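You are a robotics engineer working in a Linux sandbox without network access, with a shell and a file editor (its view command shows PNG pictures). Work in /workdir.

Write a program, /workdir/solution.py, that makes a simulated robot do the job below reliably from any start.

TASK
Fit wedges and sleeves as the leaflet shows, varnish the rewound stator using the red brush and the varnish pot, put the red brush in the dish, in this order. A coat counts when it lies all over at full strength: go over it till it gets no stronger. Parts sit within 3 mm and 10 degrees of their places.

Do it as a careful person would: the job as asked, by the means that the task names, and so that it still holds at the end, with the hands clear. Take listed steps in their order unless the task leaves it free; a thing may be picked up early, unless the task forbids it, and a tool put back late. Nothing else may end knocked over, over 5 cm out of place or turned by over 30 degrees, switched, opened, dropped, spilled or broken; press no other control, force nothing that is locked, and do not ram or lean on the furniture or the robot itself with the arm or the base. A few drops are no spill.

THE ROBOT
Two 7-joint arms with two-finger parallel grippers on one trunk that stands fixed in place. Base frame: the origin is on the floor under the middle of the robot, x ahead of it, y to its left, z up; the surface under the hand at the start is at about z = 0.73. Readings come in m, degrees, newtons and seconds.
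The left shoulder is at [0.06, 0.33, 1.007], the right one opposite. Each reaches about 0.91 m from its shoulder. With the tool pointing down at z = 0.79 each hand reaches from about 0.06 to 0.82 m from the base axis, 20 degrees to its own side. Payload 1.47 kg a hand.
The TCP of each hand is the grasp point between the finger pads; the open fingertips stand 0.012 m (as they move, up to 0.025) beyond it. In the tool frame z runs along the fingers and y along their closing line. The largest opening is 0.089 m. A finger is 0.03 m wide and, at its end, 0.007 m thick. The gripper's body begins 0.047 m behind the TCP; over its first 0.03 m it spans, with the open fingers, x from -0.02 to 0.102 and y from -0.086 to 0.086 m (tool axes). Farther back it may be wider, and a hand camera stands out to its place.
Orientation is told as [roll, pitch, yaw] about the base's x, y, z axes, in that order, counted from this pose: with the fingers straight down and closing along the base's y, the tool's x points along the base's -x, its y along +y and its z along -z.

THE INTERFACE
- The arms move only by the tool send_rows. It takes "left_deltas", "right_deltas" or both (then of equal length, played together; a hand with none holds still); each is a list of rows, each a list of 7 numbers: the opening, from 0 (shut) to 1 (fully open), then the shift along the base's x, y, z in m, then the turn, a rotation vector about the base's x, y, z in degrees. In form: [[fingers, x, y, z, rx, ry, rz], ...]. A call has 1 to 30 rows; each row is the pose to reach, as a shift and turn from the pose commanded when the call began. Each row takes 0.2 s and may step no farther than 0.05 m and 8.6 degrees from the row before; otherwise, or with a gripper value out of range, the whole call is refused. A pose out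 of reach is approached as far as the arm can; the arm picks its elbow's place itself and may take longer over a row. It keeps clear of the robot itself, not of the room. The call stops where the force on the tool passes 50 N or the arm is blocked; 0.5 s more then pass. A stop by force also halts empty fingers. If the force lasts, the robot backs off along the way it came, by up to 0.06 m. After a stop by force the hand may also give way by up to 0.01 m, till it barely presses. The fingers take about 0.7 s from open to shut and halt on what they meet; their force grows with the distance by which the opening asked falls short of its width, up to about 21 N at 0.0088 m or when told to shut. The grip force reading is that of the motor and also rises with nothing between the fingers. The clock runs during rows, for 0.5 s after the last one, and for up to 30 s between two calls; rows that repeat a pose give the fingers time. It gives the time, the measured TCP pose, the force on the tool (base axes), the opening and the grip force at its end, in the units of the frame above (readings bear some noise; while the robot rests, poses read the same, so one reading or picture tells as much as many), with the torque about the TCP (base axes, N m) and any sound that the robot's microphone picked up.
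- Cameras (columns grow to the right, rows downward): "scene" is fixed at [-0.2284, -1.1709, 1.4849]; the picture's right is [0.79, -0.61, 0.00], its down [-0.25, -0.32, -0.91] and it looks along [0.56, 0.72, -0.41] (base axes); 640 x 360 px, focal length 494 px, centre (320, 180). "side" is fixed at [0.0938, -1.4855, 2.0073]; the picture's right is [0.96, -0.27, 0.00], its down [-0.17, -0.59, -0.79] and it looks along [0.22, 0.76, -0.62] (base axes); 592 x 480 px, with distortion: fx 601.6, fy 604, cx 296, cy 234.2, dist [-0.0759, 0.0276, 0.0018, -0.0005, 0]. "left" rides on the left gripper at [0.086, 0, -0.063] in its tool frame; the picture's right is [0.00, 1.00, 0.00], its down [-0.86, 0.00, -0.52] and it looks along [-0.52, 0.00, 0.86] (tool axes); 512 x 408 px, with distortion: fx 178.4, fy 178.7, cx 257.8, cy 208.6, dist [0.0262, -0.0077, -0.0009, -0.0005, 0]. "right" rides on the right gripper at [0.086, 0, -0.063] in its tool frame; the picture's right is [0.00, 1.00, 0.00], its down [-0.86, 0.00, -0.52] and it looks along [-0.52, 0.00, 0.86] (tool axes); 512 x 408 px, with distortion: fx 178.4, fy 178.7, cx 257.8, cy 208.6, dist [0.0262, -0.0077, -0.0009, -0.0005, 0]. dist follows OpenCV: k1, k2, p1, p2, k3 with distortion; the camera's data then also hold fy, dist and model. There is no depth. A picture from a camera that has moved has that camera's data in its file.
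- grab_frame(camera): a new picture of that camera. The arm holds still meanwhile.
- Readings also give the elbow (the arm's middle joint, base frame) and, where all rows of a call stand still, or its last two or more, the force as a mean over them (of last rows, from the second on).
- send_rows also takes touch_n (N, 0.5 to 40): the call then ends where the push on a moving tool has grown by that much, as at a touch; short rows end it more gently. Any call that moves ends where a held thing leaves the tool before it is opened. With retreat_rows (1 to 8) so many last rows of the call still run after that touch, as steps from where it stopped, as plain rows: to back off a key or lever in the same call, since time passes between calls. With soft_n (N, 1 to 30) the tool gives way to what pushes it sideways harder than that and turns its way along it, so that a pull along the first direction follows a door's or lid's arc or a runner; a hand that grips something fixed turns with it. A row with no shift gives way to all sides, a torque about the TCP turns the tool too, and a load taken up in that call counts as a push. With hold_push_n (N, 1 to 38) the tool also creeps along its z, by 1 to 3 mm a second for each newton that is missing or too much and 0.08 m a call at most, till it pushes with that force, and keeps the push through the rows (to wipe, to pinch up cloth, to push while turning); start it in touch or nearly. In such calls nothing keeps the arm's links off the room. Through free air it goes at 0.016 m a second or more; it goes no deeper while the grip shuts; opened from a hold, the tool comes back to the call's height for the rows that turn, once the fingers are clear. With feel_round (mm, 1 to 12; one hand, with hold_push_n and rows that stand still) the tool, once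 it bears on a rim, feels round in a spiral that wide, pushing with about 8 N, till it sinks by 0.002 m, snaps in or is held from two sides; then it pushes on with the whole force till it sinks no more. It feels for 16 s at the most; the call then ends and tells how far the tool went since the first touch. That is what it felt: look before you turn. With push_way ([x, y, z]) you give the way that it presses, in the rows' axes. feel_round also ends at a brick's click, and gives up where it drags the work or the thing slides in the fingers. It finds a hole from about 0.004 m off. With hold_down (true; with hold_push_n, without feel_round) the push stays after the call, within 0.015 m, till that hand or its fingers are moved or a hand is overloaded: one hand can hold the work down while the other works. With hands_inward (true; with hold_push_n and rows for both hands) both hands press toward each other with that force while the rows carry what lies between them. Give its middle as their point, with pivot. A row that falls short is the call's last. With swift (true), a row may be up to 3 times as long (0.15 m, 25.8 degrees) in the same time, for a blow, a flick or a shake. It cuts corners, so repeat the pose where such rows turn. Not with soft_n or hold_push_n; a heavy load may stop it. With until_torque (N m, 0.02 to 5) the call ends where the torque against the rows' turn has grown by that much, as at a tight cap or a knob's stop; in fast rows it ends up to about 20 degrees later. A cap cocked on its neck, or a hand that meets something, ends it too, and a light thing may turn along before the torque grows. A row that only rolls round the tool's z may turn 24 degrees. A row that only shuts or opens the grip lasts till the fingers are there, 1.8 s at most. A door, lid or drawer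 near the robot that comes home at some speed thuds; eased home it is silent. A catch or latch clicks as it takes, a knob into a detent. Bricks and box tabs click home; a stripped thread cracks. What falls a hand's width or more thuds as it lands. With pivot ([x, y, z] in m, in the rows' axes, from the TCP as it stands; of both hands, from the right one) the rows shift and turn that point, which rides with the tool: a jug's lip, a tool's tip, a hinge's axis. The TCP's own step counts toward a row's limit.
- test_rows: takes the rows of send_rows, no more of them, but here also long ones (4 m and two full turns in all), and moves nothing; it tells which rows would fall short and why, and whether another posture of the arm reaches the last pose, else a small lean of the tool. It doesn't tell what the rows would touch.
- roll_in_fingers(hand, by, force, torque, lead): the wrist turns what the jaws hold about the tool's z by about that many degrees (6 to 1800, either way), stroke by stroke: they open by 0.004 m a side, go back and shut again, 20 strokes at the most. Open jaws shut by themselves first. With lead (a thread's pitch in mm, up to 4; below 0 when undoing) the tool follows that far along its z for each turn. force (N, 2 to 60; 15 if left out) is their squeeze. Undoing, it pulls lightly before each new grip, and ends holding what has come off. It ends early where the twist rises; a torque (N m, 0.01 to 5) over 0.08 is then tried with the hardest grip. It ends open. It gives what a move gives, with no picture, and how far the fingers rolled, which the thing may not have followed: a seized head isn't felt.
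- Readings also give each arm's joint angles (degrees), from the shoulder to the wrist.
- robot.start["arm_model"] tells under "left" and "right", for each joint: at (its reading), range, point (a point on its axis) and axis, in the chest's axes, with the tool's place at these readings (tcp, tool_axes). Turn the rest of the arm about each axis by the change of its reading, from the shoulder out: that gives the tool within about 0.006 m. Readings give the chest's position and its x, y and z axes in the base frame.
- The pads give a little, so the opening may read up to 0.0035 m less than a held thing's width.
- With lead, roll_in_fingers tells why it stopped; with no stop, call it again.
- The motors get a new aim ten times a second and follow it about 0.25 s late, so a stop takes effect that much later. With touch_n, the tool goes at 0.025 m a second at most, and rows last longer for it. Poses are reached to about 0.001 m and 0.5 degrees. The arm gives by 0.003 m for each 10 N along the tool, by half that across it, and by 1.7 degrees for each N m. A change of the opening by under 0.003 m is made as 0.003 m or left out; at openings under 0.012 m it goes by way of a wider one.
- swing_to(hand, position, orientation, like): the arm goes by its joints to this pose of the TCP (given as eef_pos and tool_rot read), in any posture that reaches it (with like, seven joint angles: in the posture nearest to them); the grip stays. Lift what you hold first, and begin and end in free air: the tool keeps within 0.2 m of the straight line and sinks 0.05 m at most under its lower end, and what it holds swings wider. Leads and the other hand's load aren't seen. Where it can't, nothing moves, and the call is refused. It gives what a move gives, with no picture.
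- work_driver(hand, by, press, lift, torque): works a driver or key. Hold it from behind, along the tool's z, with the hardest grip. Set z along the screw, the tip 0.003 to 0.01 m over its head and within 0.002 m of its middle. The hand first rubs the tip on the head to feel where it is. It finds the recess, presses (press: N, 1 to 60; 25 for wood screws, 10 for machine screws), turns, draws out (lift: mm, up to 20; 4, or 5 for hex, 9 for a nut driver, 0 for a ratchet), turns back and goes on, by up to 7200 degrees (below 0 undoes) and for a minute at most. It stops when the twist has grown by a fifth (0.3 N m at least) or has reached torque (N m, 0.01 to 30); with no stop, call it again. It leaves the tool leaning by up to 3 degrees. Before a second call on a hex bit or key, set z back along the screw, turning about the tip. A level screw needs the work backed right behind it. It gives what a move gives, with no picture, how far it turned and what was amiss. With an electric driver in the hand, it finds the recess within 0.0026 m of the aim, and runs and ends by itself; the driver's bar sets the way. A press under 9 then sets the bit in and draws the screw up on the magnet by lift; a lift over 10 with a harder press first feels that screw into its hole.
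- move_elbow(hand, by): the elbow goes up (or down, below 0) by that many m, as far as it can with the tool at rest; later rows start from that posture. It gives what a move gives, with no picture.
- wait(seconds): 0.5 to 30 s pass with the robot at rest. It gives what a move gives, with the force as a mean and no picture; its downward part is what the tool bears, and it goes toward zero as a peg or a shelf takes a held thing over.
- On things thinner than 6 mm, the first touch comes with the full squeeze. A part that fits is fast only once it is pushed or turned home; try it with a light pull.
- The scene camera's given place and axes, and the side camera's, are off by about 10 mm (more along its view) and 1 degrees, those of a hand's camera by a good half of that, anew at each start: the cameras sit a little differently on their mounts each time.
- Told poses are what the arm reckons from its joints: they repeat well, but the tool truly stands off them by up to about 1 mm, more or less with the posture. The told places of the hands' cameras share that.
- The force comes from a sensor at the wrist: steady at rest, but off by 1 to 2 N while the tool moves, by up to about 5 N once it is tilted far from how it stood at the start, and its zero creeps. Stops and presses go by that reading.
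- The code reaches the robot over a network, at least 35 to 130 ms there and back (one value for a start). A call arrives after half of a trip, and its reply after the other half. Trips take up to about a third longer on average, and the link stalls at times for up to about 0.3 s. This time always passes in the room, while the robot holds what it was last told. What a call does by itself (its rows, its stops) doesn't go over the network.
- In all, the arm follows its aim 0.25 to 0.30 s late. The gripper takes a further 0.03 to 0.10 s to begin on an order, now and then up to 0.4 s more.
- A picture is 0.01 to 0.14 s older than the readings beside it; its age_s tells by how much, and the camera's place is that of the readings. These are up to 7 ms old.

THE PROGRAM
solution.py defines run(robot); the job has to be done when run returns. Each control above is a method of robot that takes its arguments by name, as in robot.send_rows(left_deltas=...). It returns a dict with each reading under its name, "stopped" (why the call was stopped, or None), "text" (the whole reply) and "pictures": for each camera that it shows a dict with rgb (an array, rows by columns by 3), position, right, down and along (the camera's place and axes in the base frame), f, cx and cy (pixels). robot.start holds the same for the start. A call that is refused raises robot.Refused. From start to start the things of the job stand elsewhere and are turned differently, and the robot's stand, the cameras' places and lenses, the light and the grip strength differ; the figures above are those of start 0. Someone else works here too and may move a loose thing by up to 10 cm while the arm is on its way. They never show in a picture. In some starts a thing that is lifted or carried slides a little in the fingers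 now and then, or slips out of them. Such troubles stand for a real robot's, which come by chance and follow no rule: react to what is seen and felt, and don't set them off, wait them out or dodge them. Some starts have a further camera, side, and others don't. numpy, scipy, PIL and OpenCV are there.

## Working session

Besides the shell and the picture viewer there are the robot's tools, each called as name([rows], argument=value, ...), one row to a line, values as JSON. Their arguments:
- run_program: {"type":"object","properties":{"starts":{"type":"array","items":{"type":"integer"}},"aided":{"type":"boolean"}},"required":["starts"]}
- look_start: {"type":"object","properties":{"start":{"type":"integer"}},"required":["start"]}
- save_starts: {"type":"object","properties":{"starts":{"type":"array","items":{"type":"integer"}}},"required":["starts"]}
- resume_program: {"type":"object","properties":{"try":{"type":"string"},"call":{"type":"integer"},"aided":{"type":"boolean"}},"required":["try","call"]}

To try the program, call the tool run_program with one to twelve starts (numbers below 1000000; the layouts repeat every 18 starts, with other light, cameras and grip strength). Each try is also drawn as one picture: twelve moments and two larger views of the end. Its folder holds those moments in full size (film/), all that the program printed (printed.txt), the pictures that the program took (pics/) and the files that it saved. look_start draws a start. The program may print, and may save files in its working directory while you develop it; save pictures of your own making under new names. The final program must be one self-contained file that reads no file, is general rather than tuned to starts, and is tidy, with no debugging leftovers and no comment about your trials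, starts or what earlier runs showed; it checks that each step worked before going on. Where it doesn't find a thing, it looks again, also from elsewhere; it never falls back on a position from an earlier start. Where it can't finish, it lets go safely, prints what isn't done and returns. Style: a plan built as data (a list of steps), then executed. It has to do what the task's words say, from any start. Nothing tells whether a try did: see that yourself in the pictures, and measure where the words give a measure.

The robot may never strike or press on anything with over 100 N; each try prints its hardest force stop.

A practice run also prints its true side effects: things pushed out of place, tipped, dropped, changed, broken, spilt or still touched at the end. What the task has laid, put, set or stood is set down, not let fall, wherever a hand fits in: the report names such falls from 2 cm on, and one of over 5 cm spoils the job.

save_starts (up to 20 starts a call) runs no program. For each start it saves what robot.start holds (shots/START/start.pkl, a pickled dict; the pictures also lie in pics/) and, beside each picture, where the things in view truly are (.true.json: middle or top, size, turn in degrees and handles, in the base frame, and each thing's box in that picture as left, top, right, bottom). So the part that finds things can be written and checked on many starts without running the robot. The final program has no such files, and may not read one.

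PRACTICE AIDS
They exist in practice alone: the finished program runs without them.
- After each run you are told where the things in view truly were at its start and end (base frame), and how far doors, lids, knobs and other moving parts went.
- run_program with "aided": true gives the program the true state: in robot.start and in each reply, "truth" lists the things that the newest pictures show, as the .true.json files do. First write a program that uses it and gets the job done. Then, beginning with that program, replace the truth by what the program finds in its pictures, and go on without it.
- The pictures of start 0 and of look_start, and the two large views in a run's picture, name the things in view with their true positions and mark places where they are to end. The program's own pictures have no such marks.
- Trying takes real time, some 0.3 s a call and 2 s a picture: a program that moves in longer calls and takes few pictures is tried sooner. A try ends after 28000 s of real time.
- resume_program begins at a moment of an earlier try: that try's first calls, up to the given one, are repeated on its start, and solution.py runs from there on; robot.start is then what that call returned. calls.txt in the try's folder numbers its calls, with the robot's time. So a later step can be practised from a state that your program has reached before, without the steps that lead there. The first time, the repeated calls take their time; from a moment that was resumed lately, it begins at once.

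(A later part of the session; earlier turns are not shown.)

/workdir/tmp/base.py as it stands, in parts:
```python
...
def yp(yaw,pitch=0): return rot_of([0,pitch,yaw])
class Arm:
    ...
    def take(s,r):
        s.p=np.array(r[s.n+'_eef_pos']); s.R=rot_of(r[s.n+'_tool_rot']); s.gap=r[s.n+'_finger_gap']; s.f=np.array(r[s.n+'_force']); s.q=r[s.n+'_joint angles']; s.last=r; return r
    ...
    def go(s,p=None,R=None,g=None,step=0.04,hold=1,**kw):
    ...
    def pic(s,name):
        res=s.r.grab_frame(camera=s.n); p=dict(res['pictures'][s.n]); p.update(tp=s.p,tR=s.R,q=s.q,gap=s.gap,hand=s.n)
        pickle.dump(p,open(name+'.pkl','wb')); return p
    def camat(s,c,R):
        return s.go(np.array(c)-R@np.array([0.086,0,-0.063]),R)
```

```bash
cd /workdir; cat > tmp/cam.py <<'E'
import numpy as np, cv2, pickle
from scipy.spatial.transform import Rotation as Rot
def load(f): return pickle.load(open(f,'rb'))
class Cam:
    def __init__(s,p,he=np.zeros(6)):
        s.rgb=p['rgb']; A=np.array([p['right'],p['down'],p['along']]).T
        U,_,V=np.linalg.svd(A); A=U@V
        s.c=np.array(p['position'])+A@he[:3]; s.A=A@Rot.from_rotvec(he[3:]).as_matrix()
        s.fx=p['f']; s.fy=p.get('fy',p['f']); s.cx=p['cx']; s.cy=p['cy']; s.d=np.array(p.get('dist',np.zeros(5)))
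    def proj(s,P):
        q=(np.asarray(P)-s.c)@s.A; x=q[...,0]/q[...,2]; y=q[...,1]/q[...,2]; r2=x*x+y*y; k1,k2,p1,p2,k3=s.d
        k=1+r2*(k1+r2*(k2+r2*k3))
        return np.stack([s.fx*(x*k+2*p1*x*y+p2*(r2+2*x*x))+s.cx, s.fy*(y*k+p1*(r2+2*y*y)+2*p2*x*y)+s.cy],-1)
    def ray(s,uv):
        uv=np.asarray(uv,float); K=np.array([[s.fx,0,s.cx],[0,s.fy,s.cy],[0,0,1]])
        n=cv2.undistortPointsIter(uv.reshape(-1,1,2),K,s.d,None,None,(3,30,1e-9)).reshape(-1,2)
        d=np.c_[n,np.ones(len(n))]@s.A.T; return (d/np.linalg.norm(d,axis=1,keepdims=True)).reshape(uv.shape[:-1]+(3,))
    def onz(s,uv,z):
        d=s.ray(uv); return s.c+d*((z-s.c[2])/d[...,2])[...,None]
    def sample(s,P,im=None):
        uv=s.proj(P).astype('float32'); return cv2.remap(s.rgb if im is None else im,uv[...,0],uv[...,1],cv2.INTER_CUBIC)
    def top(s,c,z,half,res):
        g=np.arange(-half,half+1e-9,res); X,Y=np.meshgrid(c[0]-g,c[1]-g,indexing='ij')
        return s.sample(np.stack([X,Y,np.full_like(X,z)],-1))
def gam(a,g=0.7): return (255*(np.clip(a,0,255)/255.)**g).astype('uint8')
def show(ims,cols,name='/workdir/tmp/v.png'):
    h=max(i.shape[0] for i in ims); w=max(i.shape[1] for i in ims)
    ims=[np.pad(i if i.ndim==3 else np.dstack([i]*3),((0,h-i.shape[0]),(0,w-i.shape[1]),(0,0))) for i in ims]
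    while len(ims)%cols: ims.append(np.zeros_like(ims[0]))
    cv2.imwrite(name,np.vstack([np.hstack(ims[i:i+cols]) for i in range(0,len(ims),cols)])[...,::-1].astype('uint8'))
E
cd tmp; python3 -c "
from cam import *
ims=[]
for n in ['l0','l120','l240','t0','t160','h80']:
    c=Cam(load('../runs/004_start0/'+n+'.pkl')); ims.append(gam(c.top([0.452,-0.012],0.80,0.075,0.0003)))
show(ims,3)
"
```

```text
(no output)
```

View /workdir/tmp/v.png

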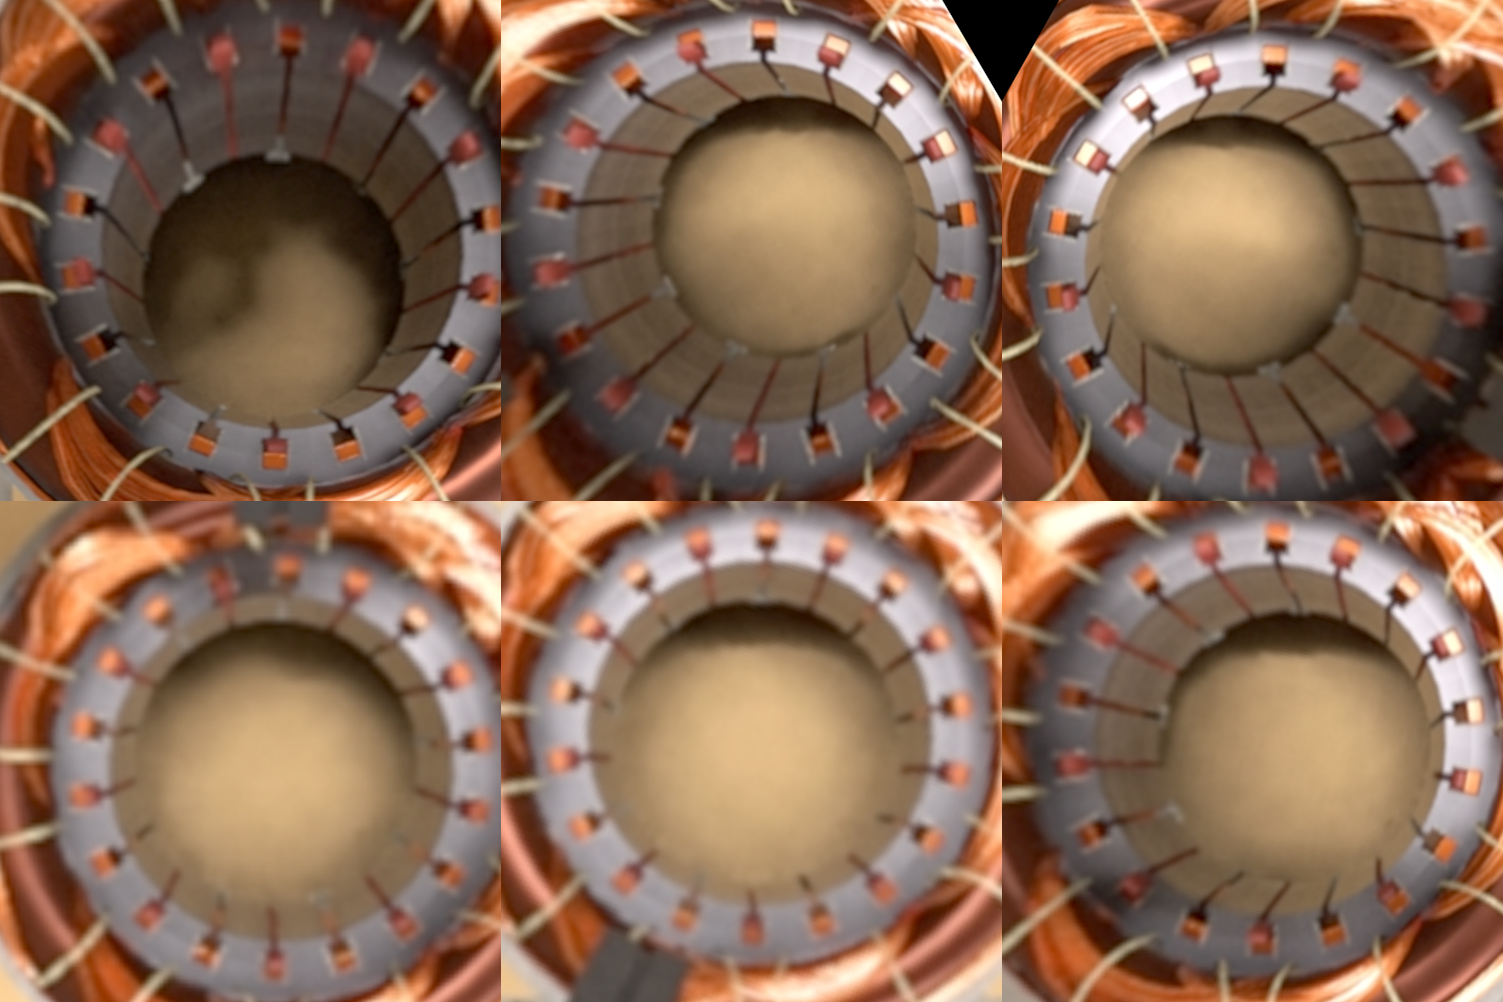

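```bash
cd /workdir/tmp; cat > ba0.py <<'E'
from cam import *
import glob
from scipy.optimize import least_squares
fs=sorted(glob.glob('../runs/004_start0/[lht]*.pkl')); P=[load(f) for f in fs]
res=0.0002
def slotgrid(st,k,r0,half=0.009):
    a=st[3]+np.radians(20*k); u=np.array([np.cos(a),np.sin(a),0]); v=np.array([-u[1],u[0],0])
    g=np.arange(-half,half+1e-9,res); R,T=np.meshgrid(g,g,indexing='ij')
    c=np.array(st[:3])+r0*u
    return c+R[...,None]*u+T[...,None]*v,c,u,v
def feat(rgb):
    f=rgb.astype('float32'); return f[...,2]-0.6*f[...,0]
g=np.arange(-0.007,0.007+1e-9,res); R,T=np.meshgrid(g,g,indexing='ij'); R=R+0.053
tm=np.where(R<0.0475,0.1,1.0); tm[(abs(T)<0.0033)&(R>0.049)&(R<0.053)]=0; tm[(abs(T)<0.0033)&(R>=0.053)&(R<0.0575)]=-1; tm[(abs(T)<0.001)&(R<0.049)]=0
tm=cv2.GaussianBlur(tm.astype('float32'),(0,0),3)
he=np.zeros(6); st=np.array([0.453,-0.016,0.817,np.radians(-2)])
for it in range(5):
    obs=[]; pats=[]
    for i,p in enumerate(P):
        c=Cam(p,he); F=feat(p['rgb'])
        for k in range(0,18,2):
            G,c0,u,v=slotgrid(st,k,0.053,0.014 if it==0 else 0.009)
            a=c.sample(G,F); m=cv2.matchTemplate(a,tm,cv2.TM_CCOEFF_NORMED); _,mx,_,(x,y)=cv2.minMaxLoc(m)
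            n=m.shape[0]//2
            if mx>0.6 and 0<x<2*n and 0<y<2*n:
                dx=(m[y,x+1]-m[y,x-1])/(2*(2*mx-m[y,x+1]-m[y,x-1])); dy=(m[y+1,x]-m[y-1,x])/(2*(2*mx-m[y+1,x]-m[y-1,x]))
                obs.append((i,k,c.proj(c0+u*(y+dy-n)*res+v*(x+dx-n)*res)))
    def fun(x):
        cs=[Cam(p,x[:6]) for p in P]; o=[]
        for i,k,uv in obs:
            a=x[9]+np.radians(20*k); o.append(cs[i].proj(x[6:9]+x[10]*np.array([np.cos(a),np.sin(a),0]))-uv)
        return np.concatenate(o)
    r=least_squares(fun,np.r_[he,st,0.053],loss='soft_l1',f_scale=0.5,x_scale=1e-3); he=r.x[:6]; st=r.x[6:10]
    print(len(obs),np.round(he[:3]*1000,2),np.round(np.degrees(he[3:]),2),np.round(st[:3],4),np.degrees(st[3]),r.x[10],np.sqrt(np.mean(r.fun**2)),np.median(abs(r.fun)))
e=r.fun.reshape(-1,2)
for i,f in enumerate(fs):
    m=np.array([o[0]==i for o in obs]); print(f[-9:],m.sum(),e[m].mean(0).round(2),e[m].std(0).round(2))
np.save('he0.npy',r.x)
E
python3 ba0.py
```

```text
196 [3.64 2.98 1.52] [-0.09  0.06  0.11] [ 0.4515 -0.0165  0.8198] -2.1761482961530243 0.05310087695699236 0.917491846619779 0.17748362893468084
194 [3.64 2.81 1.81] [-0.12  0.06  0.1 ] [ 0.4515 -0.0165  0.8197] -2.159253083183702 0.05308721746753302 0.2698564342143789 0.14858516591925763
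195 [3.64 2.86 1.8 ] [-0.11  0.06  0.1 ] [ 0.4515 -0.0165  0.8198] -2.154541611228658 0.0530733191873947 0.28281786855138363 0.14759031516911136
194 [3.64 2.81 1.8 ] [-0.12  0.06  0.1 ] [ 0.4515 -0.0165  0.8197] -2.159521078948442 0.05309248775530314 0.2693070750664968 0.1484382425463764
195 [3.65 2.8  1.77] [-0.13  0.06  0.1 ] [ 0.4515 -0.0165  0.8197] -2.1572405857846206 0.05311373141777286 0.2841773418256649 0.1533333363603191
t0/h0.pkl 9 [-0.03 -0.1 ] [0.14 0.09]
/h120.pkl 8 [ 0.04 -0.12] [0.14 0.21]
/h160.pkl 8 [ 0.12 -0.07] [0.18 0.45]
/h200.pkl 7 [0.05 0.16] [0.16 0.2 ]
/h240.pkl 8 [ 0.05 -0.06] [0.26 0.31]
/h280.pkl 8 [-0.04  0.  ] [0.19 0.2 ]
/h320.pkl 9 [ 0.1  -0.12] [0.1  0.19]
0/h40.pkl 9 [0.04 0.  ] [0.09 0.18]
0/h80.pkl 9 [-0.13 -0.22] [0.16 0.23]
t0/l0.pkl 9 [0.02 0.41] [0.23 0.23]
/l120.pkl 8 [-0.11 -0.24] [0.19 0.14]
/l160.pkl 8 [-0.03  0.17] [0.25 0.64]
/l200.pkl 7 [-0.19  0.02] [0.24 0.61]
/l240.pkl 8 [-0.06  0.42] [0.22 0.57]
/l280.pkl 8 [-0.02 -0.1 ] [0.38 0.31]
/l320.pkl 9 [-0.08  0.07] [0.15 0.24]
0/l40.pkl 9 [0.31 0.1 ] [0.2 0.2]
0/l80.pkl 9 [-0.   -0.06] [0.23 0.17]
t0/t0.pkl 9 [ 0.03 -0.07] [0.13 0.12]
/t160.pkl 9 [-0.04  0.3 ] [0.14 0.08]
/t240.pkl 9 [ 0.12 -0.05] [0.2  0.08]
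/t320.pkl 9 [-0.1  -0.04] [0.14 0.12]
0/t80.pkl 9 [-0.02 -0.08] [0.2  0.17]
```

```bash
cd /workdir/tmp; cat > m1.py <<'E'
from cam import *
x=np.load('he0.npy'); he=x[:6]; st=x[6:10]
res=0.00005
def patch(rel,par):
    acc=[]
    for yaw in range(0,330,40):
        c=Cam(load(f'../runs/004_start0/l{yaw}.pkl'),he)
        a=st[3]+np.radians(yaw+rel+20*par); u=np.array([np.cos(a),np.sin(a),0]); v=np.array([-u[1],u[0],0])
        R,T=np.meshgrid(np.arange(0.064,0.044,-res),np.arange(0.008,-0.008,-res),indexing='ij')
        acc.append(c.sample(st[:3]+R[...,None]*u+T[...,None]*v).astype(float))
    im=gam(np.median(acc,0)*1.3)
    for r in range(44,65): cv2.line(im,(0,int((0.064-r/1000)/res)),(20 if r%5==0 else 8,int((0.064-r/1000)/res)),(0,255,0))
    for t in range(-8,9): cv2.line(im,(int((0.008-t/1000)/res),0),(int((0.008-t/1000)/res),20 if t%5==0 else 8),(0,255,0))
    return im
show([patch(r,0) for r in (0,80,120,160,200)]+[patch(r,1) for r in (0,80,120,160,-120)],5)
E
python3 m1.py
```

```text
(no output)
```

View /workdir/tmp/v.png

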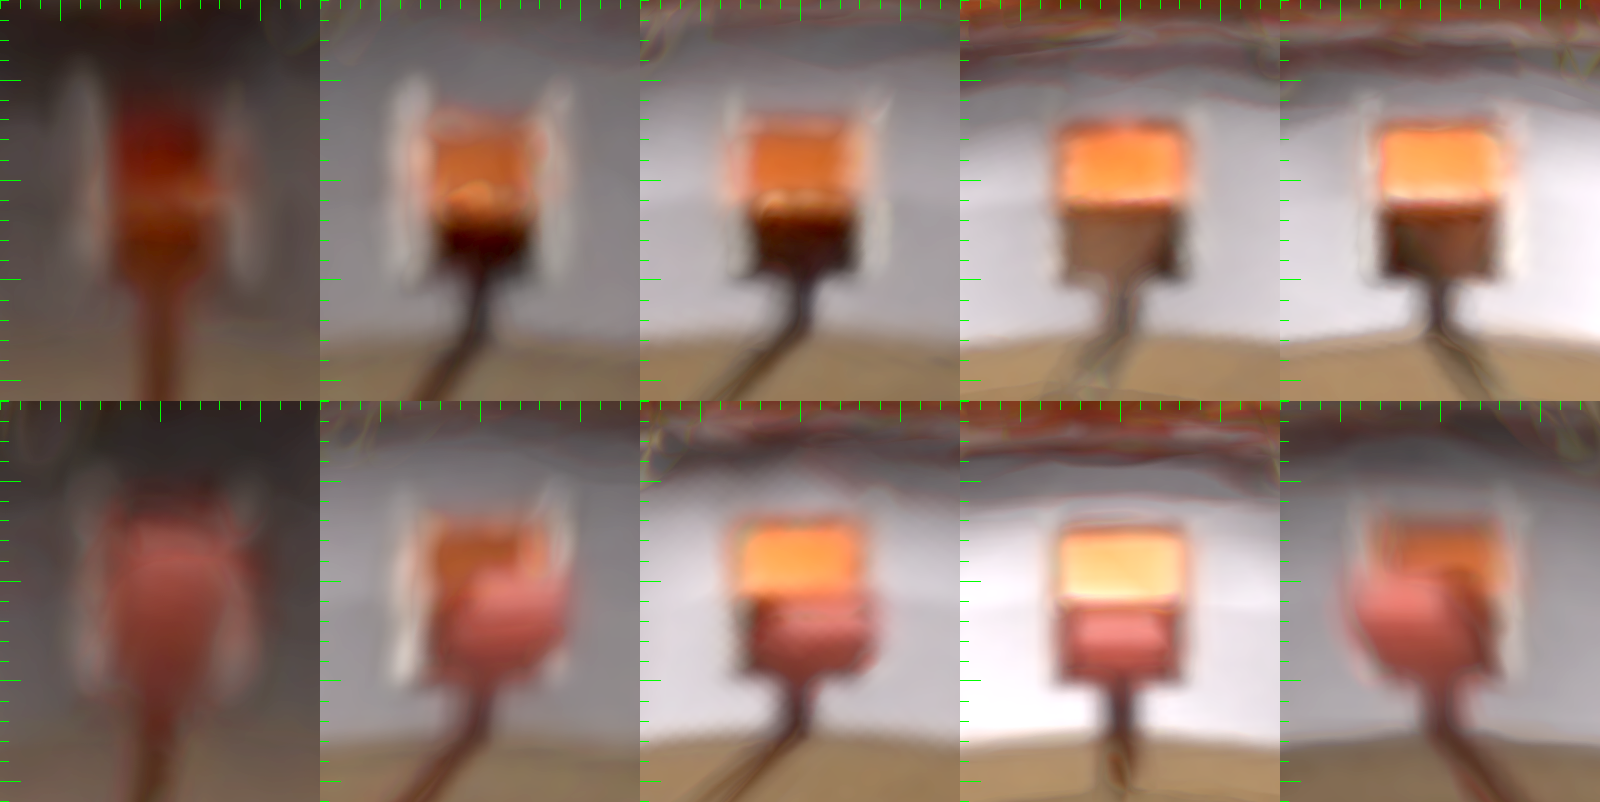

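```bash
cd /workdir/tmp; cat > m2.py <<'E'
from cam import *
x=np.load('he0.npy'); he=x[:6]; st=x[6:10]
res=0.0002
# vertical planes through the axis at lead angles
def vplane(n,ang,r0=0.05,r1=0.125):
    c=Cam(load(f'../runs/004_start0/{n}.pkl'),he)
    a=np.radians(ang); u=np.array([np.cos(a),np.sin(a),0])
    Z,R=np.meshgrid(np.arange(0.90,0.80,-res),np.arange(r0,r1,res),indexing='ij')
    im=gam(c.sample(np.r_[st[:2],0]+R[...,None]*u+Z[...,None]*np.array([0,0,1])))
    for z in range(800,900,5): cv2.line(im,(0,int((0.9-z/1000)/res)),(25 if z%10==0 else 8,int((0.9-z/1000)/res)),(0,255,0))
    for r in range(50,125,5): cv2.line(im,(int((r/1000-r0)/res),0),(int((r/1000-r0)/res),25 if r%10==0 else 8),(0,255,0))
    cv2.putText(im,f'{n} {ang}',(30,50),0,0.6,(255,255,255))
    return im
# lead collars: triangulate by colour
from scipy import ndimage as ni
import glob
fs=sorted(glob.glob('../runs/004_start0/[lht]*.pkl')); C=[Cam(load(f),he) for f in fs]
A,Rr,Z=np.meshgrid(np.radians(np.arange(-140,10,0.25)),np.arange(0.09,0.125,0.0005),np.arange(0.82,0.85,0.001),indexing='ij')
G=np.stack([st[0]+Rr*np.cos(A),st[1]+Rr*np.sin(A),Z],-1).reshape(A.shape[0],-1,3)
for nm in 'by':
    acc=0
    for c in C:
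        f=c.rgb.astype('float32'); m=((f[...,2]>f[...,0]*1.4)&(f[...,2]>70)) if nm=='b' else ((f[...,1]>0.8*f[...,0])&(f[...,2]<0.45*f[...,1])&(f[...,1]>70))
        acc=acc+c.sample(G,m.astype('float32'))
    acc=ni.gaussian_filter(acc.reshape(A.shape),(3,3,2))
    for _ in range(2):
        i=np.unravel_index(acc.argmax(),acc.shape); print(nm,np.degrees(A[i]),np.degrees(A[i])+162.16,Rr[i],Z[i],acc[i]); acc[max(0,i[0]-40):i[0]+40]=0
show([vplane('h280',-122),vplane('t160',-122),vplane('h200',-90),vplane('h320',-90),vplane('h40',-25),vplane('h280',-25),vplane('l320',-90),vplane('l280',-25)],4)
E
python3 m2.py
```

```text
b -24.25 137.91 0.11150000000000002 0.831 16.806805
b -88.25 73.91 0.11150000000000002 0.831 16.377573
y -56.0 106.16 0.1015 0.82 14.9085045
y -120.25 41.91 0.11150000000000002 0.832 13.640262
```

View /workdir/tmp/v.png

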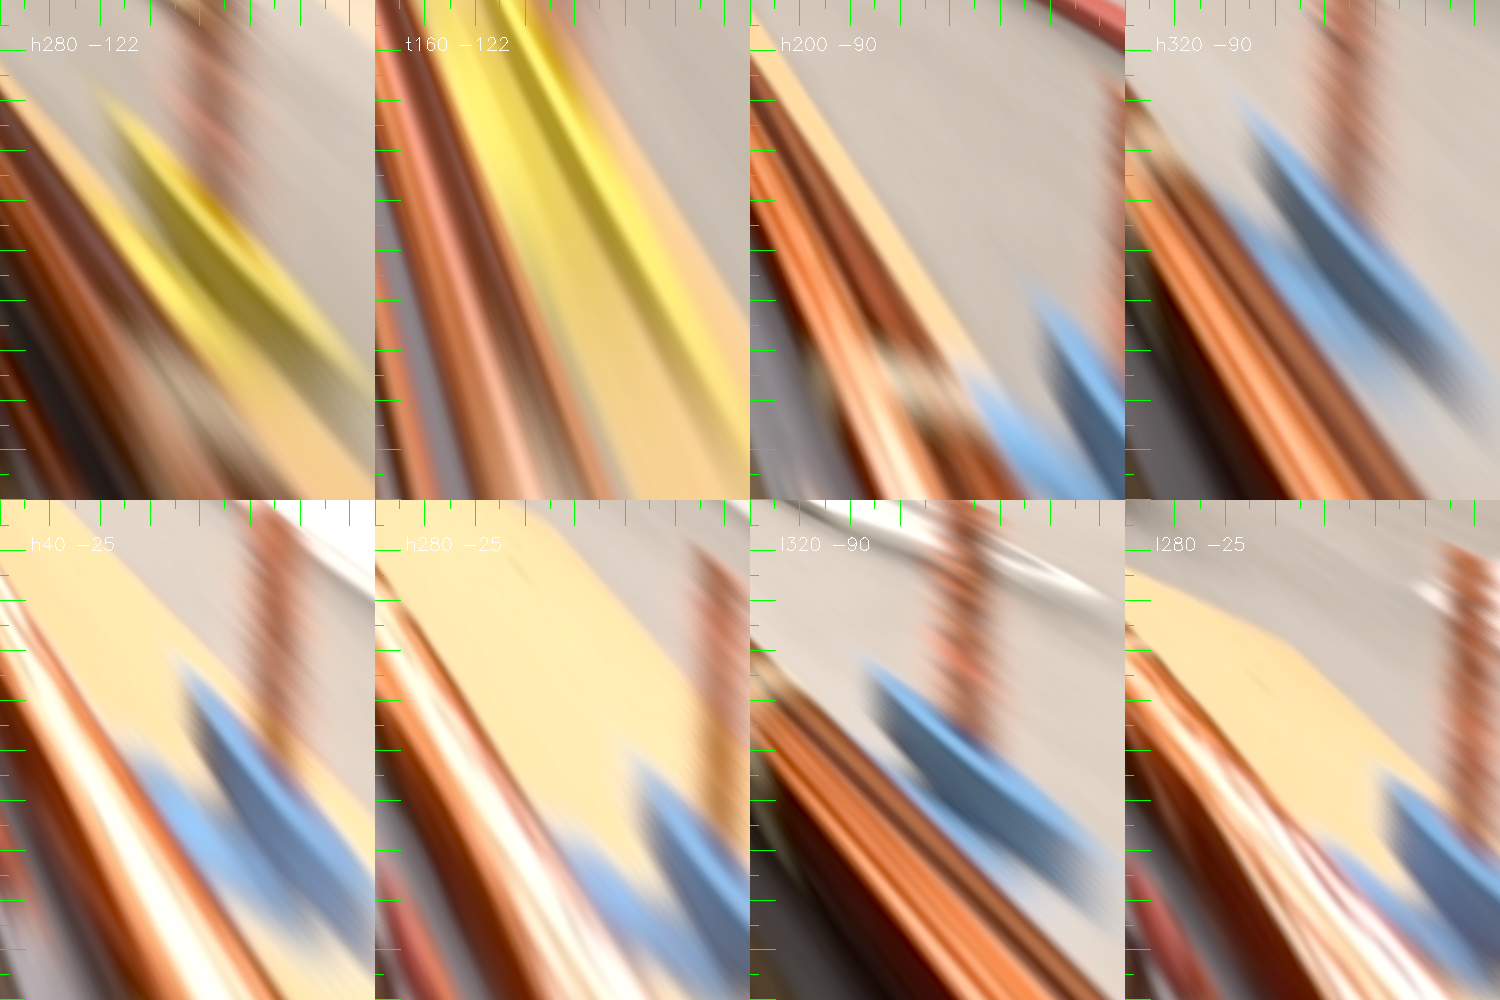

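```bash
cd /workdir
cat tmp/base.py > solution.py; cat >> solution.py <<'E'
def tr(r,names=('slot wedge',)):
    print([(t['centre'],t['yaw'],t['tilt']) for t in r.get('truth',[]) if t['name'] in names and t['centre'][2]>0.77])
def run(robot):
    L=Arm(robot,'left'); Rr=Arm(robot,'right')
    Rr.go([0.3,-0.3,1.1])
    Rr.camat([0.30,-0.20,0.95],yp(50,-59)); Rr.camat([0.30,-0.20,0.84],yp(50,-59)); print(Rr.err); Rr.pic('s0')
    C=np.array([0.4515,-0.0165])
    # settle behaviour
    W=np.array([0.490,0.195])
    L.go([W[0]-0.007,W[1],0.95],yp(0),g=0.2)
    T=np.array([W[0]-0.007,W[1],0.85])
    L.go(T,yp(0)); print(L.err)
    for i in range(3):
        L.take(robot.wait(seconds=0.5)); print('wait',np.round((L.p-T)*1000,1))
    for i in range(4):
        L.go(T,yp(0)); print(L.err)
    L.pic('p0')
    L.go([T[0],T[1],0.811],yp(0),touch_n=4); print(L.err); L.pic('p1')
    L.go(g=0,hold=2); print(L.gap,L.f,L.last['left_grip_force']); L.pic('p2')
    L.go([T[0],T[1],0.86],yp(0),step=0.01); print(L.gap,L.f);  L.pic('p3'); tr(L.last)
    L.go([T[0],T[1],0.97],yp(0)); L.pic('p4');  tr(L.last)
    L.go([0.40,-0.09,0.97],yp(-10));  Rr.pic('s1')
    L.go([0.40,-0.09,0.97],yp(50));  Rr.pic('s2')
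    L.go([0.40,-0.09,0.97],yp(140));  Rr.pic('s3'); L.pic('p5'); tr(L.last); print(L.p, L.last['left_tool_rot'])
E
```

```text
(no output)
```

run_program(starts=[0], aided=true)

```text
start 0: the program ran to its end; ended at 35 s after 29 calls; force stops 0; side effects: rw wedge1 is still touched; picture: runs/005_start0/film.png
truly, at the start (base frame, m): slot wedge middle [0.538, 0.231, 0.768], turned 0.0 degrees; slot wedge middle [0.538, 0.195, 0.768], turned 0.0 degrees; slot wedge middle [0.578, 0.231, 0.768], turned 0.0 degrees; yellow sleeve middle [0.4, 0.249, 0.761], turned -90.0 degrees; blue sleeve middle [0.4, 0.177, 0.761], turned -90.0 degrees; yellow sleeve middle [0.4, 0.213, 0.761], turned -90.0 degrees; blue sleeve middle [0.4, 0.141, 0.761], turned -90.0 degrees; red brush middle [0.381, -0.341, 0.737], turned 135.0 degrees; rewound stator middle [0.454, -0.025, 0.812], turned -162.0 degrees; varnish pot middle [0.621, -0.261, 0.761], turned -121.0 degrees; dish top [0.6, -0.409, 0.734], turned -106.0 degrees
truly, at the end (base frame, m): slot wedge middle [0.492, 0.231, 0.768], turned 0.0 degrees; slot wedge middle [0.394, -0.084, 0.926], turned 140.0 degrees; slot wedge middle [0.492, 0.159, 0.768], turned 0.0 degrees; slot wedge middle [0.538, 0.231, 0.768], turned 0.0 degrees; slot wedge middle [0.538, 0.195, 0.768], turned 0.0 degrees; slot wedge middle [0.538, 0.159, 0.768], turned 0.0 degrees; slot wedge middle [0.578, 0.231, 0.768], turned 0.0 degrees; slot wedge middle [0.578, 0.195, 0.768], turned 0.0 degrees; slot wedge middle [0.572, 0.159, 0.768], turned 0.0 degrees; yellow sleeve middle [0.4, 0.249, 0.761], turned -90.0 degrees; blue sleeve middle [0.4, 0.177, 0.761], turned -90.0 degrees; yellow sleeve middle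 [0.4, 0.213, 0.761], turned -90.0 degrees; blue sleeve middle [0.4, 0.141, 0.761], turned -90.0 degrees; red brush middle [0.381, -0.341, 0.737], turned 135.0 degrees; rewound stator middle [0.454, -0.025, 0.812], turned -162.0 degrees; varnish pot middle [0.621, -0.261, 0.761], turned -121.0 degrees
(array([0.6, 0.7, 0.1]), array([ 0.08, -0.06, -0.1 ]))
(array([-0.3, -0.7, -0.5]), array([-0.1,  0. ,  0. ]))
wait [-0.3 -0.7 -0.2]
wait [-0.3 -0.7 -0.2]
wait [-0.3 -0.7 -0.2]
(array([ 0.3,  0.1, -0.1]), array([-0.1,  0. ,  0. ]))
(array([ 0.2,  0.1, -0.1]), array([-0.1,  0. ,  0. ]))
(array([ 0.2,  0.1, -0.1]), array([-0.1,  0. ,  0. ]))
(array([-1.1, -0.4,  0.6]), array([ 0.3, -0.3,  0. ]))
(array([ 0.7,  0.1, -0.3]), array([-0.1,  0.1,  0. ]))
0.0059 [0.  0.3 0.4] 20.1
0.0059 [-0.2  0.4  0.1]
[([0.491, 0.196, 0.817], 0.0, 6)]
[([0.491, 0.195, 0.928], 0.0, 6)]
[([0.394, -0.084, 0.926], 140.0, 6)]
[ 0.3999 -0.0898  0.9702] [0.0, -0.2, 139.9]
```

```bash
cd /workdir/tmp; python3 -c "
from cam import *
d='../runs/005_start0/'
def im(n,k=1.5): return gam(cv2.resize(load(d+n+'.pkl')['rgb'][::-1,::-1],None,fx=k,fy=k,interpolation=cv2.INTER_CUBIC),0.8)
show([im('s0'),im('s3'),im('p1'),im('p4')],2)
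"
```

```text
(no output)
```

View /workdir/tmp/v.png

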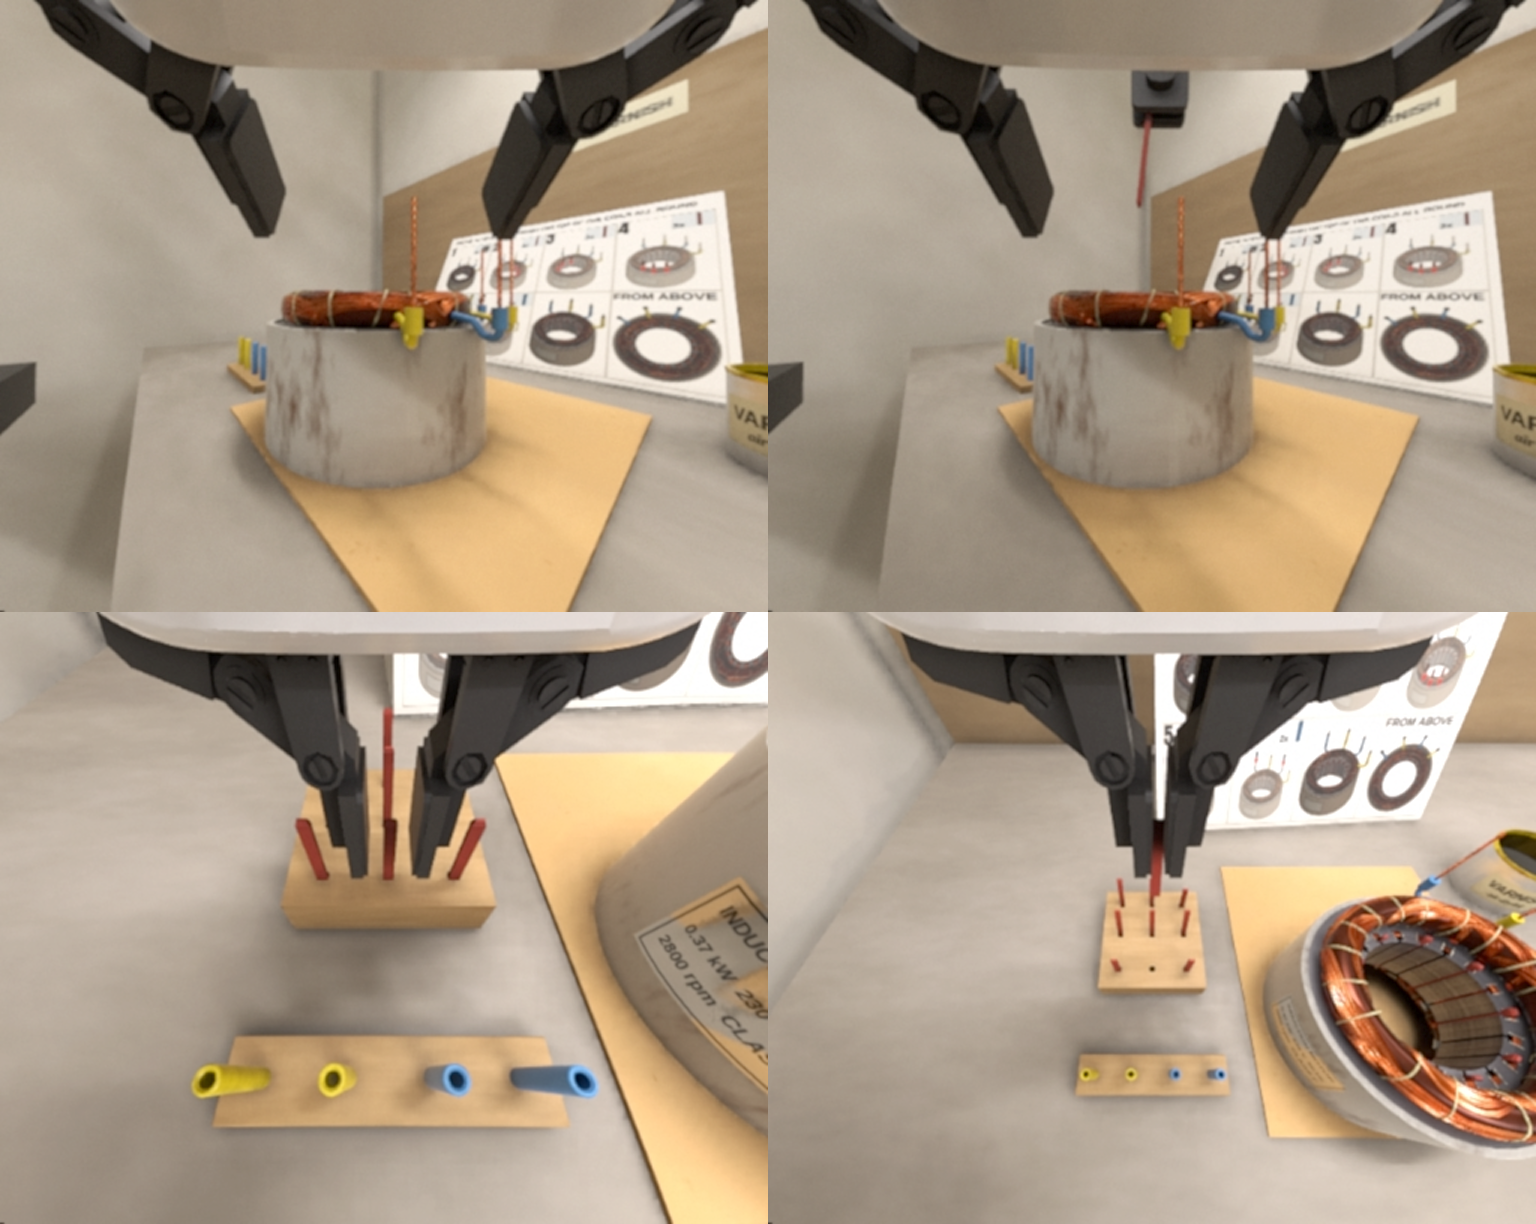

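```bash
cd /workdir; cat tmp/base.py > solution.py; cat >> solution.py <<'E'
def tr(r,names=('slot wedge',)):
    print([(t['centre'],t['yaw'],t['tilt']) for t in r.get('truth',[]) if t['name'] in names and t['centre'][2]>0.77])
def run(robot):
    L=Arm(robot,'left'); Rr=Arm(robot,'right'); L.g=0
    Rr.go([0.3,-0.3,1.1])
    C=np.array([0.4515,-0.0165]); a=157.84; u=np.array([np.cos(np.radians(a)),np.sin(np.radians(a))])
    tip=np.array([-0.0115,0,0.076]); R=yp(a,6)
    def at(z): return np.r_[C+0.0519*u,z]-R@tip
    L.go(at(0.88),R); L.go(at(0.823),R); L.go(at(0.823),R);L.go(at(0.823),R); print(L.err); L.pic('i0'); tr(L.last)
    for z in np.arange(0.821,0.775,-0.003):
        r=L.go(at(z),R,touch_n=6,hold=2); print(round(z,4),L.err,np.round((L.p+R@tip)[2],4),L.f,r['left_ft_torque'],r.get('sound'))
        if r['stopped']: break
    L.pic('i1'); L.go(); tr(L.last)
    L.go(g=0.16,hold=4); L.pic('i2'); L.go(); tr(L.last);print(L.last['text'])
E
```

```text
(no output)
```

resume_program(try="005_start0", call=29, aided=true)

```text
start 0: the program ran to its end; ended at 61 s after 23 calls; force stops 0; side effects: rw stator is still touched; picture: runs/006_start0/film.png
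truly, at the start (base frame, m): slot wedge middle [0.538, 0.231, 0.768], turned 0.0 degrees; slot wedge middle [0.538, 0.195, 0.768], turned 0.0 degrees; slot wedge middle [0.578, 0.231, 0.768], turned 0.0 degrees; yellow sleeve middle [0.4, 0.249, 0.761], turned -90.0 degrees; blue sleeve middle [0.4, 0.177, 0.761], turned -90.0 degrees; yellow sleeve middle [0.4, 0.213, 0.761], turned -90.0 degrees; blue sleeve middle [0.4, 0.141, 0.761], turned -90.0 degrees; red brush middle [0.381, -0.341, 0.737], turned 135.0 degrees; rewound stator middle [0.454, -0.025, 0.812], turned -162.0 degrees; varnish pot middle [0.621, -0.261, 0.761], turned -121.0 degrees; dish top [0.6, -0.409, 0.734], turned -106.0 degrees
truly, at the end (base frame, m): slot wedge middle [0.492, 0.231, 0.768], turned 0.0 degrees; slot wedge middle [0.403, 0.003, 0.795], turned 158.0 degrees; slot wedge middle [0.492, 0.159, 0.768], turned 0.0 degrees; slot wedge middle [0.538, 0.231, 0.768], turned 0.0 degrees; slot wedge middle [0.538, 0.195, 0.768], turned 0.0 degrees; slot wedge middle [0.538, 0.159, 0.768], turned 0.0 degrees; slot wedge middle [0.572, 0.159, 0.768], turned 0.0 degrees; yellow sleeve middle [0.4, 0.249, 0.761], turned -90.0 degrees; blue sleeve middle [0.4, 0.177, 0.761], turned -90.0 degrees; yellow sleeve middle [0.4, 0.213, 0.761], turned -90.0 degrees; blue sleeve middle [0.4, 0.141, 0.761], turned -90.0 degrees; red brush middle [0.381, -0.341, 0.737], turned 135.0 degrees; rewound stator middle [0.454, -0.025, 0.812], turned -162.0 degrees; varnish pot middle [0.621, -0.261, 0.761], turned -121.0 degrees; dish top [0.6, -0.409, 0.734], turned -106.0 degrees; drip sheet middle [0.505, -0.04, 0.732], turned -90.0 degrees
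(array([-0.2,  0.1,  1. ]), array([0.44, 0.04, 0.1 ]))
[([0.404, 0.004, 0.856], 158.0, 1)]
0.821 (array([0. , 0.3, 0. ]), array([-0.22, -0.02,  0.04])) 0.821 [-0.2  0.3  0.3] [-0.05, -0.03, 0.0] None
0.818 (array([ 0.2,  0.2, -0.3]), array([-0.22, -0.02,  0.04])) 0.8177 [-0.4  0.3  0.4] [-0.04, 0.0, 0.0] None
0.815 (array([ 0. , -0.1, -0.2]), array([ 0.13,  0.05, -0.13])) 0.8148 [-0.2  0.3  0.2] [-0.06, -0.02, 0.0] None
0.812 (array([ 0.1, -0.3, -0.3]), array([ 0.13,  0.05, -0.13])) 0.8117 [-0.2  0.4  0.3] [-0.07, -0.02, 0.0] None
0.809 (array([ 0. , -0.4,  0.6]), array([ 0.13,  0.05, -0.13])) 0.8096 [-0.1  0.5  0.3] [-0.07, -0.02, 0.0] None
0.806 (array([ 0. ,  0.6, -0.8]), array([-0.21, -0.24, -0.15])) 0.8052 [-0.5  0.2  0. ] [-0.08, 0.05, 0.0] None
0.803 (array([-0.4, -0.1,  0.3]), array([0.17, 0.15, 0.17])) 0.8033 [0.2 0.7 0.3] [-0.05, -0.01, 0.0] None
0.8 (array([ 0.1, -0.3, -0.1]), array([-0.04, -0.09,  0.16])) 0.7999 [-0.8  1.  -0.2] [0.0, 0.01, 0.0] None
0.797 (array([0.2, 0. , 0.3]), array([-0.08, -0.19,  0.16])) 0.7973 [-0.7  0.4  0.3] [-0.04, -0.03, 0.0] None
0.794 (array([ 0.1, -0.2,  0. ]), array([ 0.21,  0.24, -0.33])) 0.794 [0.  0.4 0.1] [-0.05, 0.0, 0.0] None
0.791 (array([0.4, 0.4, 1.3]), array([-0.2 , -0.24,  0.25])) 0.7923 [ 2.1 -0.5  2.8] [-0.08, -0.02, 0.03] None
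stopped stopped in row 2 (left hand): the force on the tool changed by as much as was asked; the commanded pose now lies on the row's line, as far along as the tool got
0.788 (array([0.4, 0.4, 1.3]), array([-0.2 , -0.24,  0.25])) 0.7922 [1.  0.  1.6] [-0.08, -0.03, 0.01] None
[([0.404, 0.003, 0.824], 158.0, 1)]
[([0.403, 0.003, 0.795], 158.0, 0)]
time_s: 60.5
left_eef_pos: [0.4076, 0.0018, 0.8695]
left_tool_rot: [0.1, 6.3, 158.0]
left_force: [1.4, -0.9, 1.7]
left_mean force: [1.4, -0.88, 1.69]
left_ft_torque: [-0.06, -0.05, -0.02]
left_finger_gap: 0.0136
left_grip_force: 0.1
left_joint angles: [65.3, 5.8, -21.4, 129.5, -0.2, 39.3, 22.3]
left_elbow: [0.11, 0.267, 1.2942]
right_eef_pos: [0.2995, -0.3, 1.0991]
right_tool_rot: [-0.3, -59.2, 50.1]
right_force: [0.6, -1.6, -0.9]
right_mean force: [0.52, -1.58, -0.85]
right_ft_torque: [0.13, -0.03, 0.19]
right_finger_gap: 0.0887
right_grip_force: 0.1
right_joint angles: [6.7, -43.2, -38.7, 143.6, -143.3, -61.5, -92.1]
right_elbow: [-0.1058, -0.382, 1.2489]
left joints allow a turn about the tool's z of: [200.0, -150.0]
chest position: [0.0002, -0.0001, 1.007]
chest axes: [[1.0, 0.0, 0.0], [0.0, 1.0, 0.0], [0.0, 0.0, 1.0]]
```

```bash
cd /workdir; cat tmp/base.py > solution.py; cat >> solution.py <<'E'
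def tr(r,names=('slot wedge',)):
    print([(t['centre'],t['yaw'],t['tilt']) for t in r.get('truth',[]) if t['name'] in names and t['centre'][2]>0.77])
def run(robot):
    L=Arm(robot,'left'); Rr=Arm(robot,'right')
    C=np.array([0.4515,-0.0165]); a=157.84; u=np.array([np.cos(np.radians(a)),np.sin(np.radians(a))])
    R=yp(a,0)
    def at(z,r=0.040): return np.r_[C+r*u,z]
    L.go(L.p+[0,0,0.02]); L.go(at(0.88,0.02),R,g=0,hold=3); L.pic('j0'); L.go(at(0.865),R)
    r=L.go(at(0.84),R,touch_n=3); print(L.p,L.f); L.pic('j1')
    z=L.p[2]
    for k in range(14):
        r=L.take(robot.send_rows(left_deltas=[[0,0,0,-0.001,0,0,0]]*3)); print(k,L.p,L.f,[l for l in r['text'].split('\n') if 'sound' in l or 'hear' in l]); 
        if L.f[2]>30: break
    L.go(at(0.88,0.02),R); L.pic('j2'); L.go(); tr(L.last)
    L.go(at(0.875,0.035),R); L.pic('j3')
E
```

```text
(no output)
```

resume_program(try="006_start0", call=52, aided=true)

```text
start 0: the program ran to its end; ended at 86 s after 25 calls; force stops 0; side effects: none; picture: runs/007_start0/film.png
truly, at the start (base frame, m): slot wedge middle [0.538, 0.231, 0.768], turned 0.0 degrees; slot wedge middle [0.538, 0.195, 0.768], turned 0.0 degrees; slot wedge middle [0.578, 0.231, 0.768], turned 0.0 degrees; yellow sleeve middle [0.4, 0.249, 0.761], turned -90.0 degrees; blue sleeve middle [0.4, 0.177, 0.761], turned -90.0 degrees; yellow sleeve middle [0.4, 0.213, 0.761], turned -90.0 degrees; blue sleeve middle [0.4, 0.141, 0.761], turned -90.0 degrees; red brush middle [0.381, -0.341, 0.737], turned 135.0 degrees; rewound stator middle [0.454, -0.025, 0.812], turned -162.0 degrees; varnish pot middle [0.621, -0.261, 0.761], turned -121.0 degrees; dish top [0.6, -0.409, 0.734], turned -106.0 degrees
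truly, at the end (base frame, m): slot wedge middle [0.492, 0.231, 0.768], turned 0.0 degrees; slot wedge middle [0.403, 0.004, 0.795], turned 158.0 degrees; slot wedge middle [0.492, 0.159, 0.768], turned 0.0 degrees; slot wedge middle [0.538, 0.231, 0.768], turned 0.0 degrees; slot wedge middle [0.538, 0.195, 0.768], turned 0.0 degrees; slot wedge middle [0.538, 0.159, 0.768], turned 0.0 degrees; slot wedge middle [0.572, 0.159, 0.768], turned 0.0 degrees; yellow sleeve middle [0.4, 0.249, 0.761], turned -90.0 degrees; blue sleeve middle [0.4, 0.177, 0.761], turned -90.0 degrees; yellow sleeve middle [0.4, 0.213, 0.761], turned -90.0 degrees; blue sleeve middle [0.4, 0.141, 0.761], turned -90.0 degrees; red brush middle [0.381, -0.341, 0.737], turned 135.0 degrees; rewound stator middle [0.454, -0.025, 0.812], turned -162.0 degrees; varnish pot middle [0.621, -0.261, 0.761], turned -121.0 degrees; dish top [0.6, -0.409, 0.734], turned -106.0 degrees; drip sheet middle [0.505, -0.04, 0.732], turned -90.0 degrees
stopped stopped in row 1 (left hand): the force on the tool changed by as much as was asked; the commanded pose now lies on the row's line, as far along as the tool got
[ 0.4144 -0.0022  0.8515] [-0.2  0.4  1.1]
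0 [ 0.4144 -0.0022  0.8514] [-0.5  0.5  2.8] []
1 [ 0.4144 -0.0023  0.8513] [-1.1  1.2  4.9] []
2 [ 0.4145 -0.0022  0.8512] [-2.5  0.9  6.8] []
3 [ 0.4145 -0.0023  0.8511] [-2.6  2.6  8.9] []
4 [ 0.4146 -0.0023  0.8511] [-3.9  2.3 10.9] []
5 [ 0.4146 -0.0024  0.851 ] [-4.7  3.1 12.8] []
6 [ 0.4146 -0.0024  0.851 ] [-4.6  2.9 12.8] []
7 [ 0.4147 -0.0024  0.851 ] [-5.2  3.7 14.8] []
8 [ 0.4146 -0.0024  0.851 ] [-4.4  3.1 15.9] []
9 [ 0.4147 -0.0025  0.8508] [-5.8  6.  18.7] []
10 [ 0.4147 -0.0024  0.8508] [-5.6  4.5 19.9] []
11 [ 0.4148 -0.0025  0.8507] [-6.2  5.  21.7] []
12 [ 0.4148 -0.0025  0.8507] [-7.   5.6 23.7] []
13 [ 0.4149 -0.0025  0.8506] [-7.8  6.5 25.7] []
[([0.403, 0.004, 0.795], 158.0, 1)]
```

```bash
cd /workdir/tmp; python3 -c "
from cam import *
def im(n,k=4): return gam(cv2.resize(load('../runs/'+n+'.pkl')['rgb'][::-1,::-1][130:300,190:320],None,fx=k,fy=k,interpolation=cv2.INTER_CUBIC),0.65)
show([im('006_start0/i0'),im('006_start0/i1'),im('007_start0/j2')],3)
"
```

```text
(no output)
```

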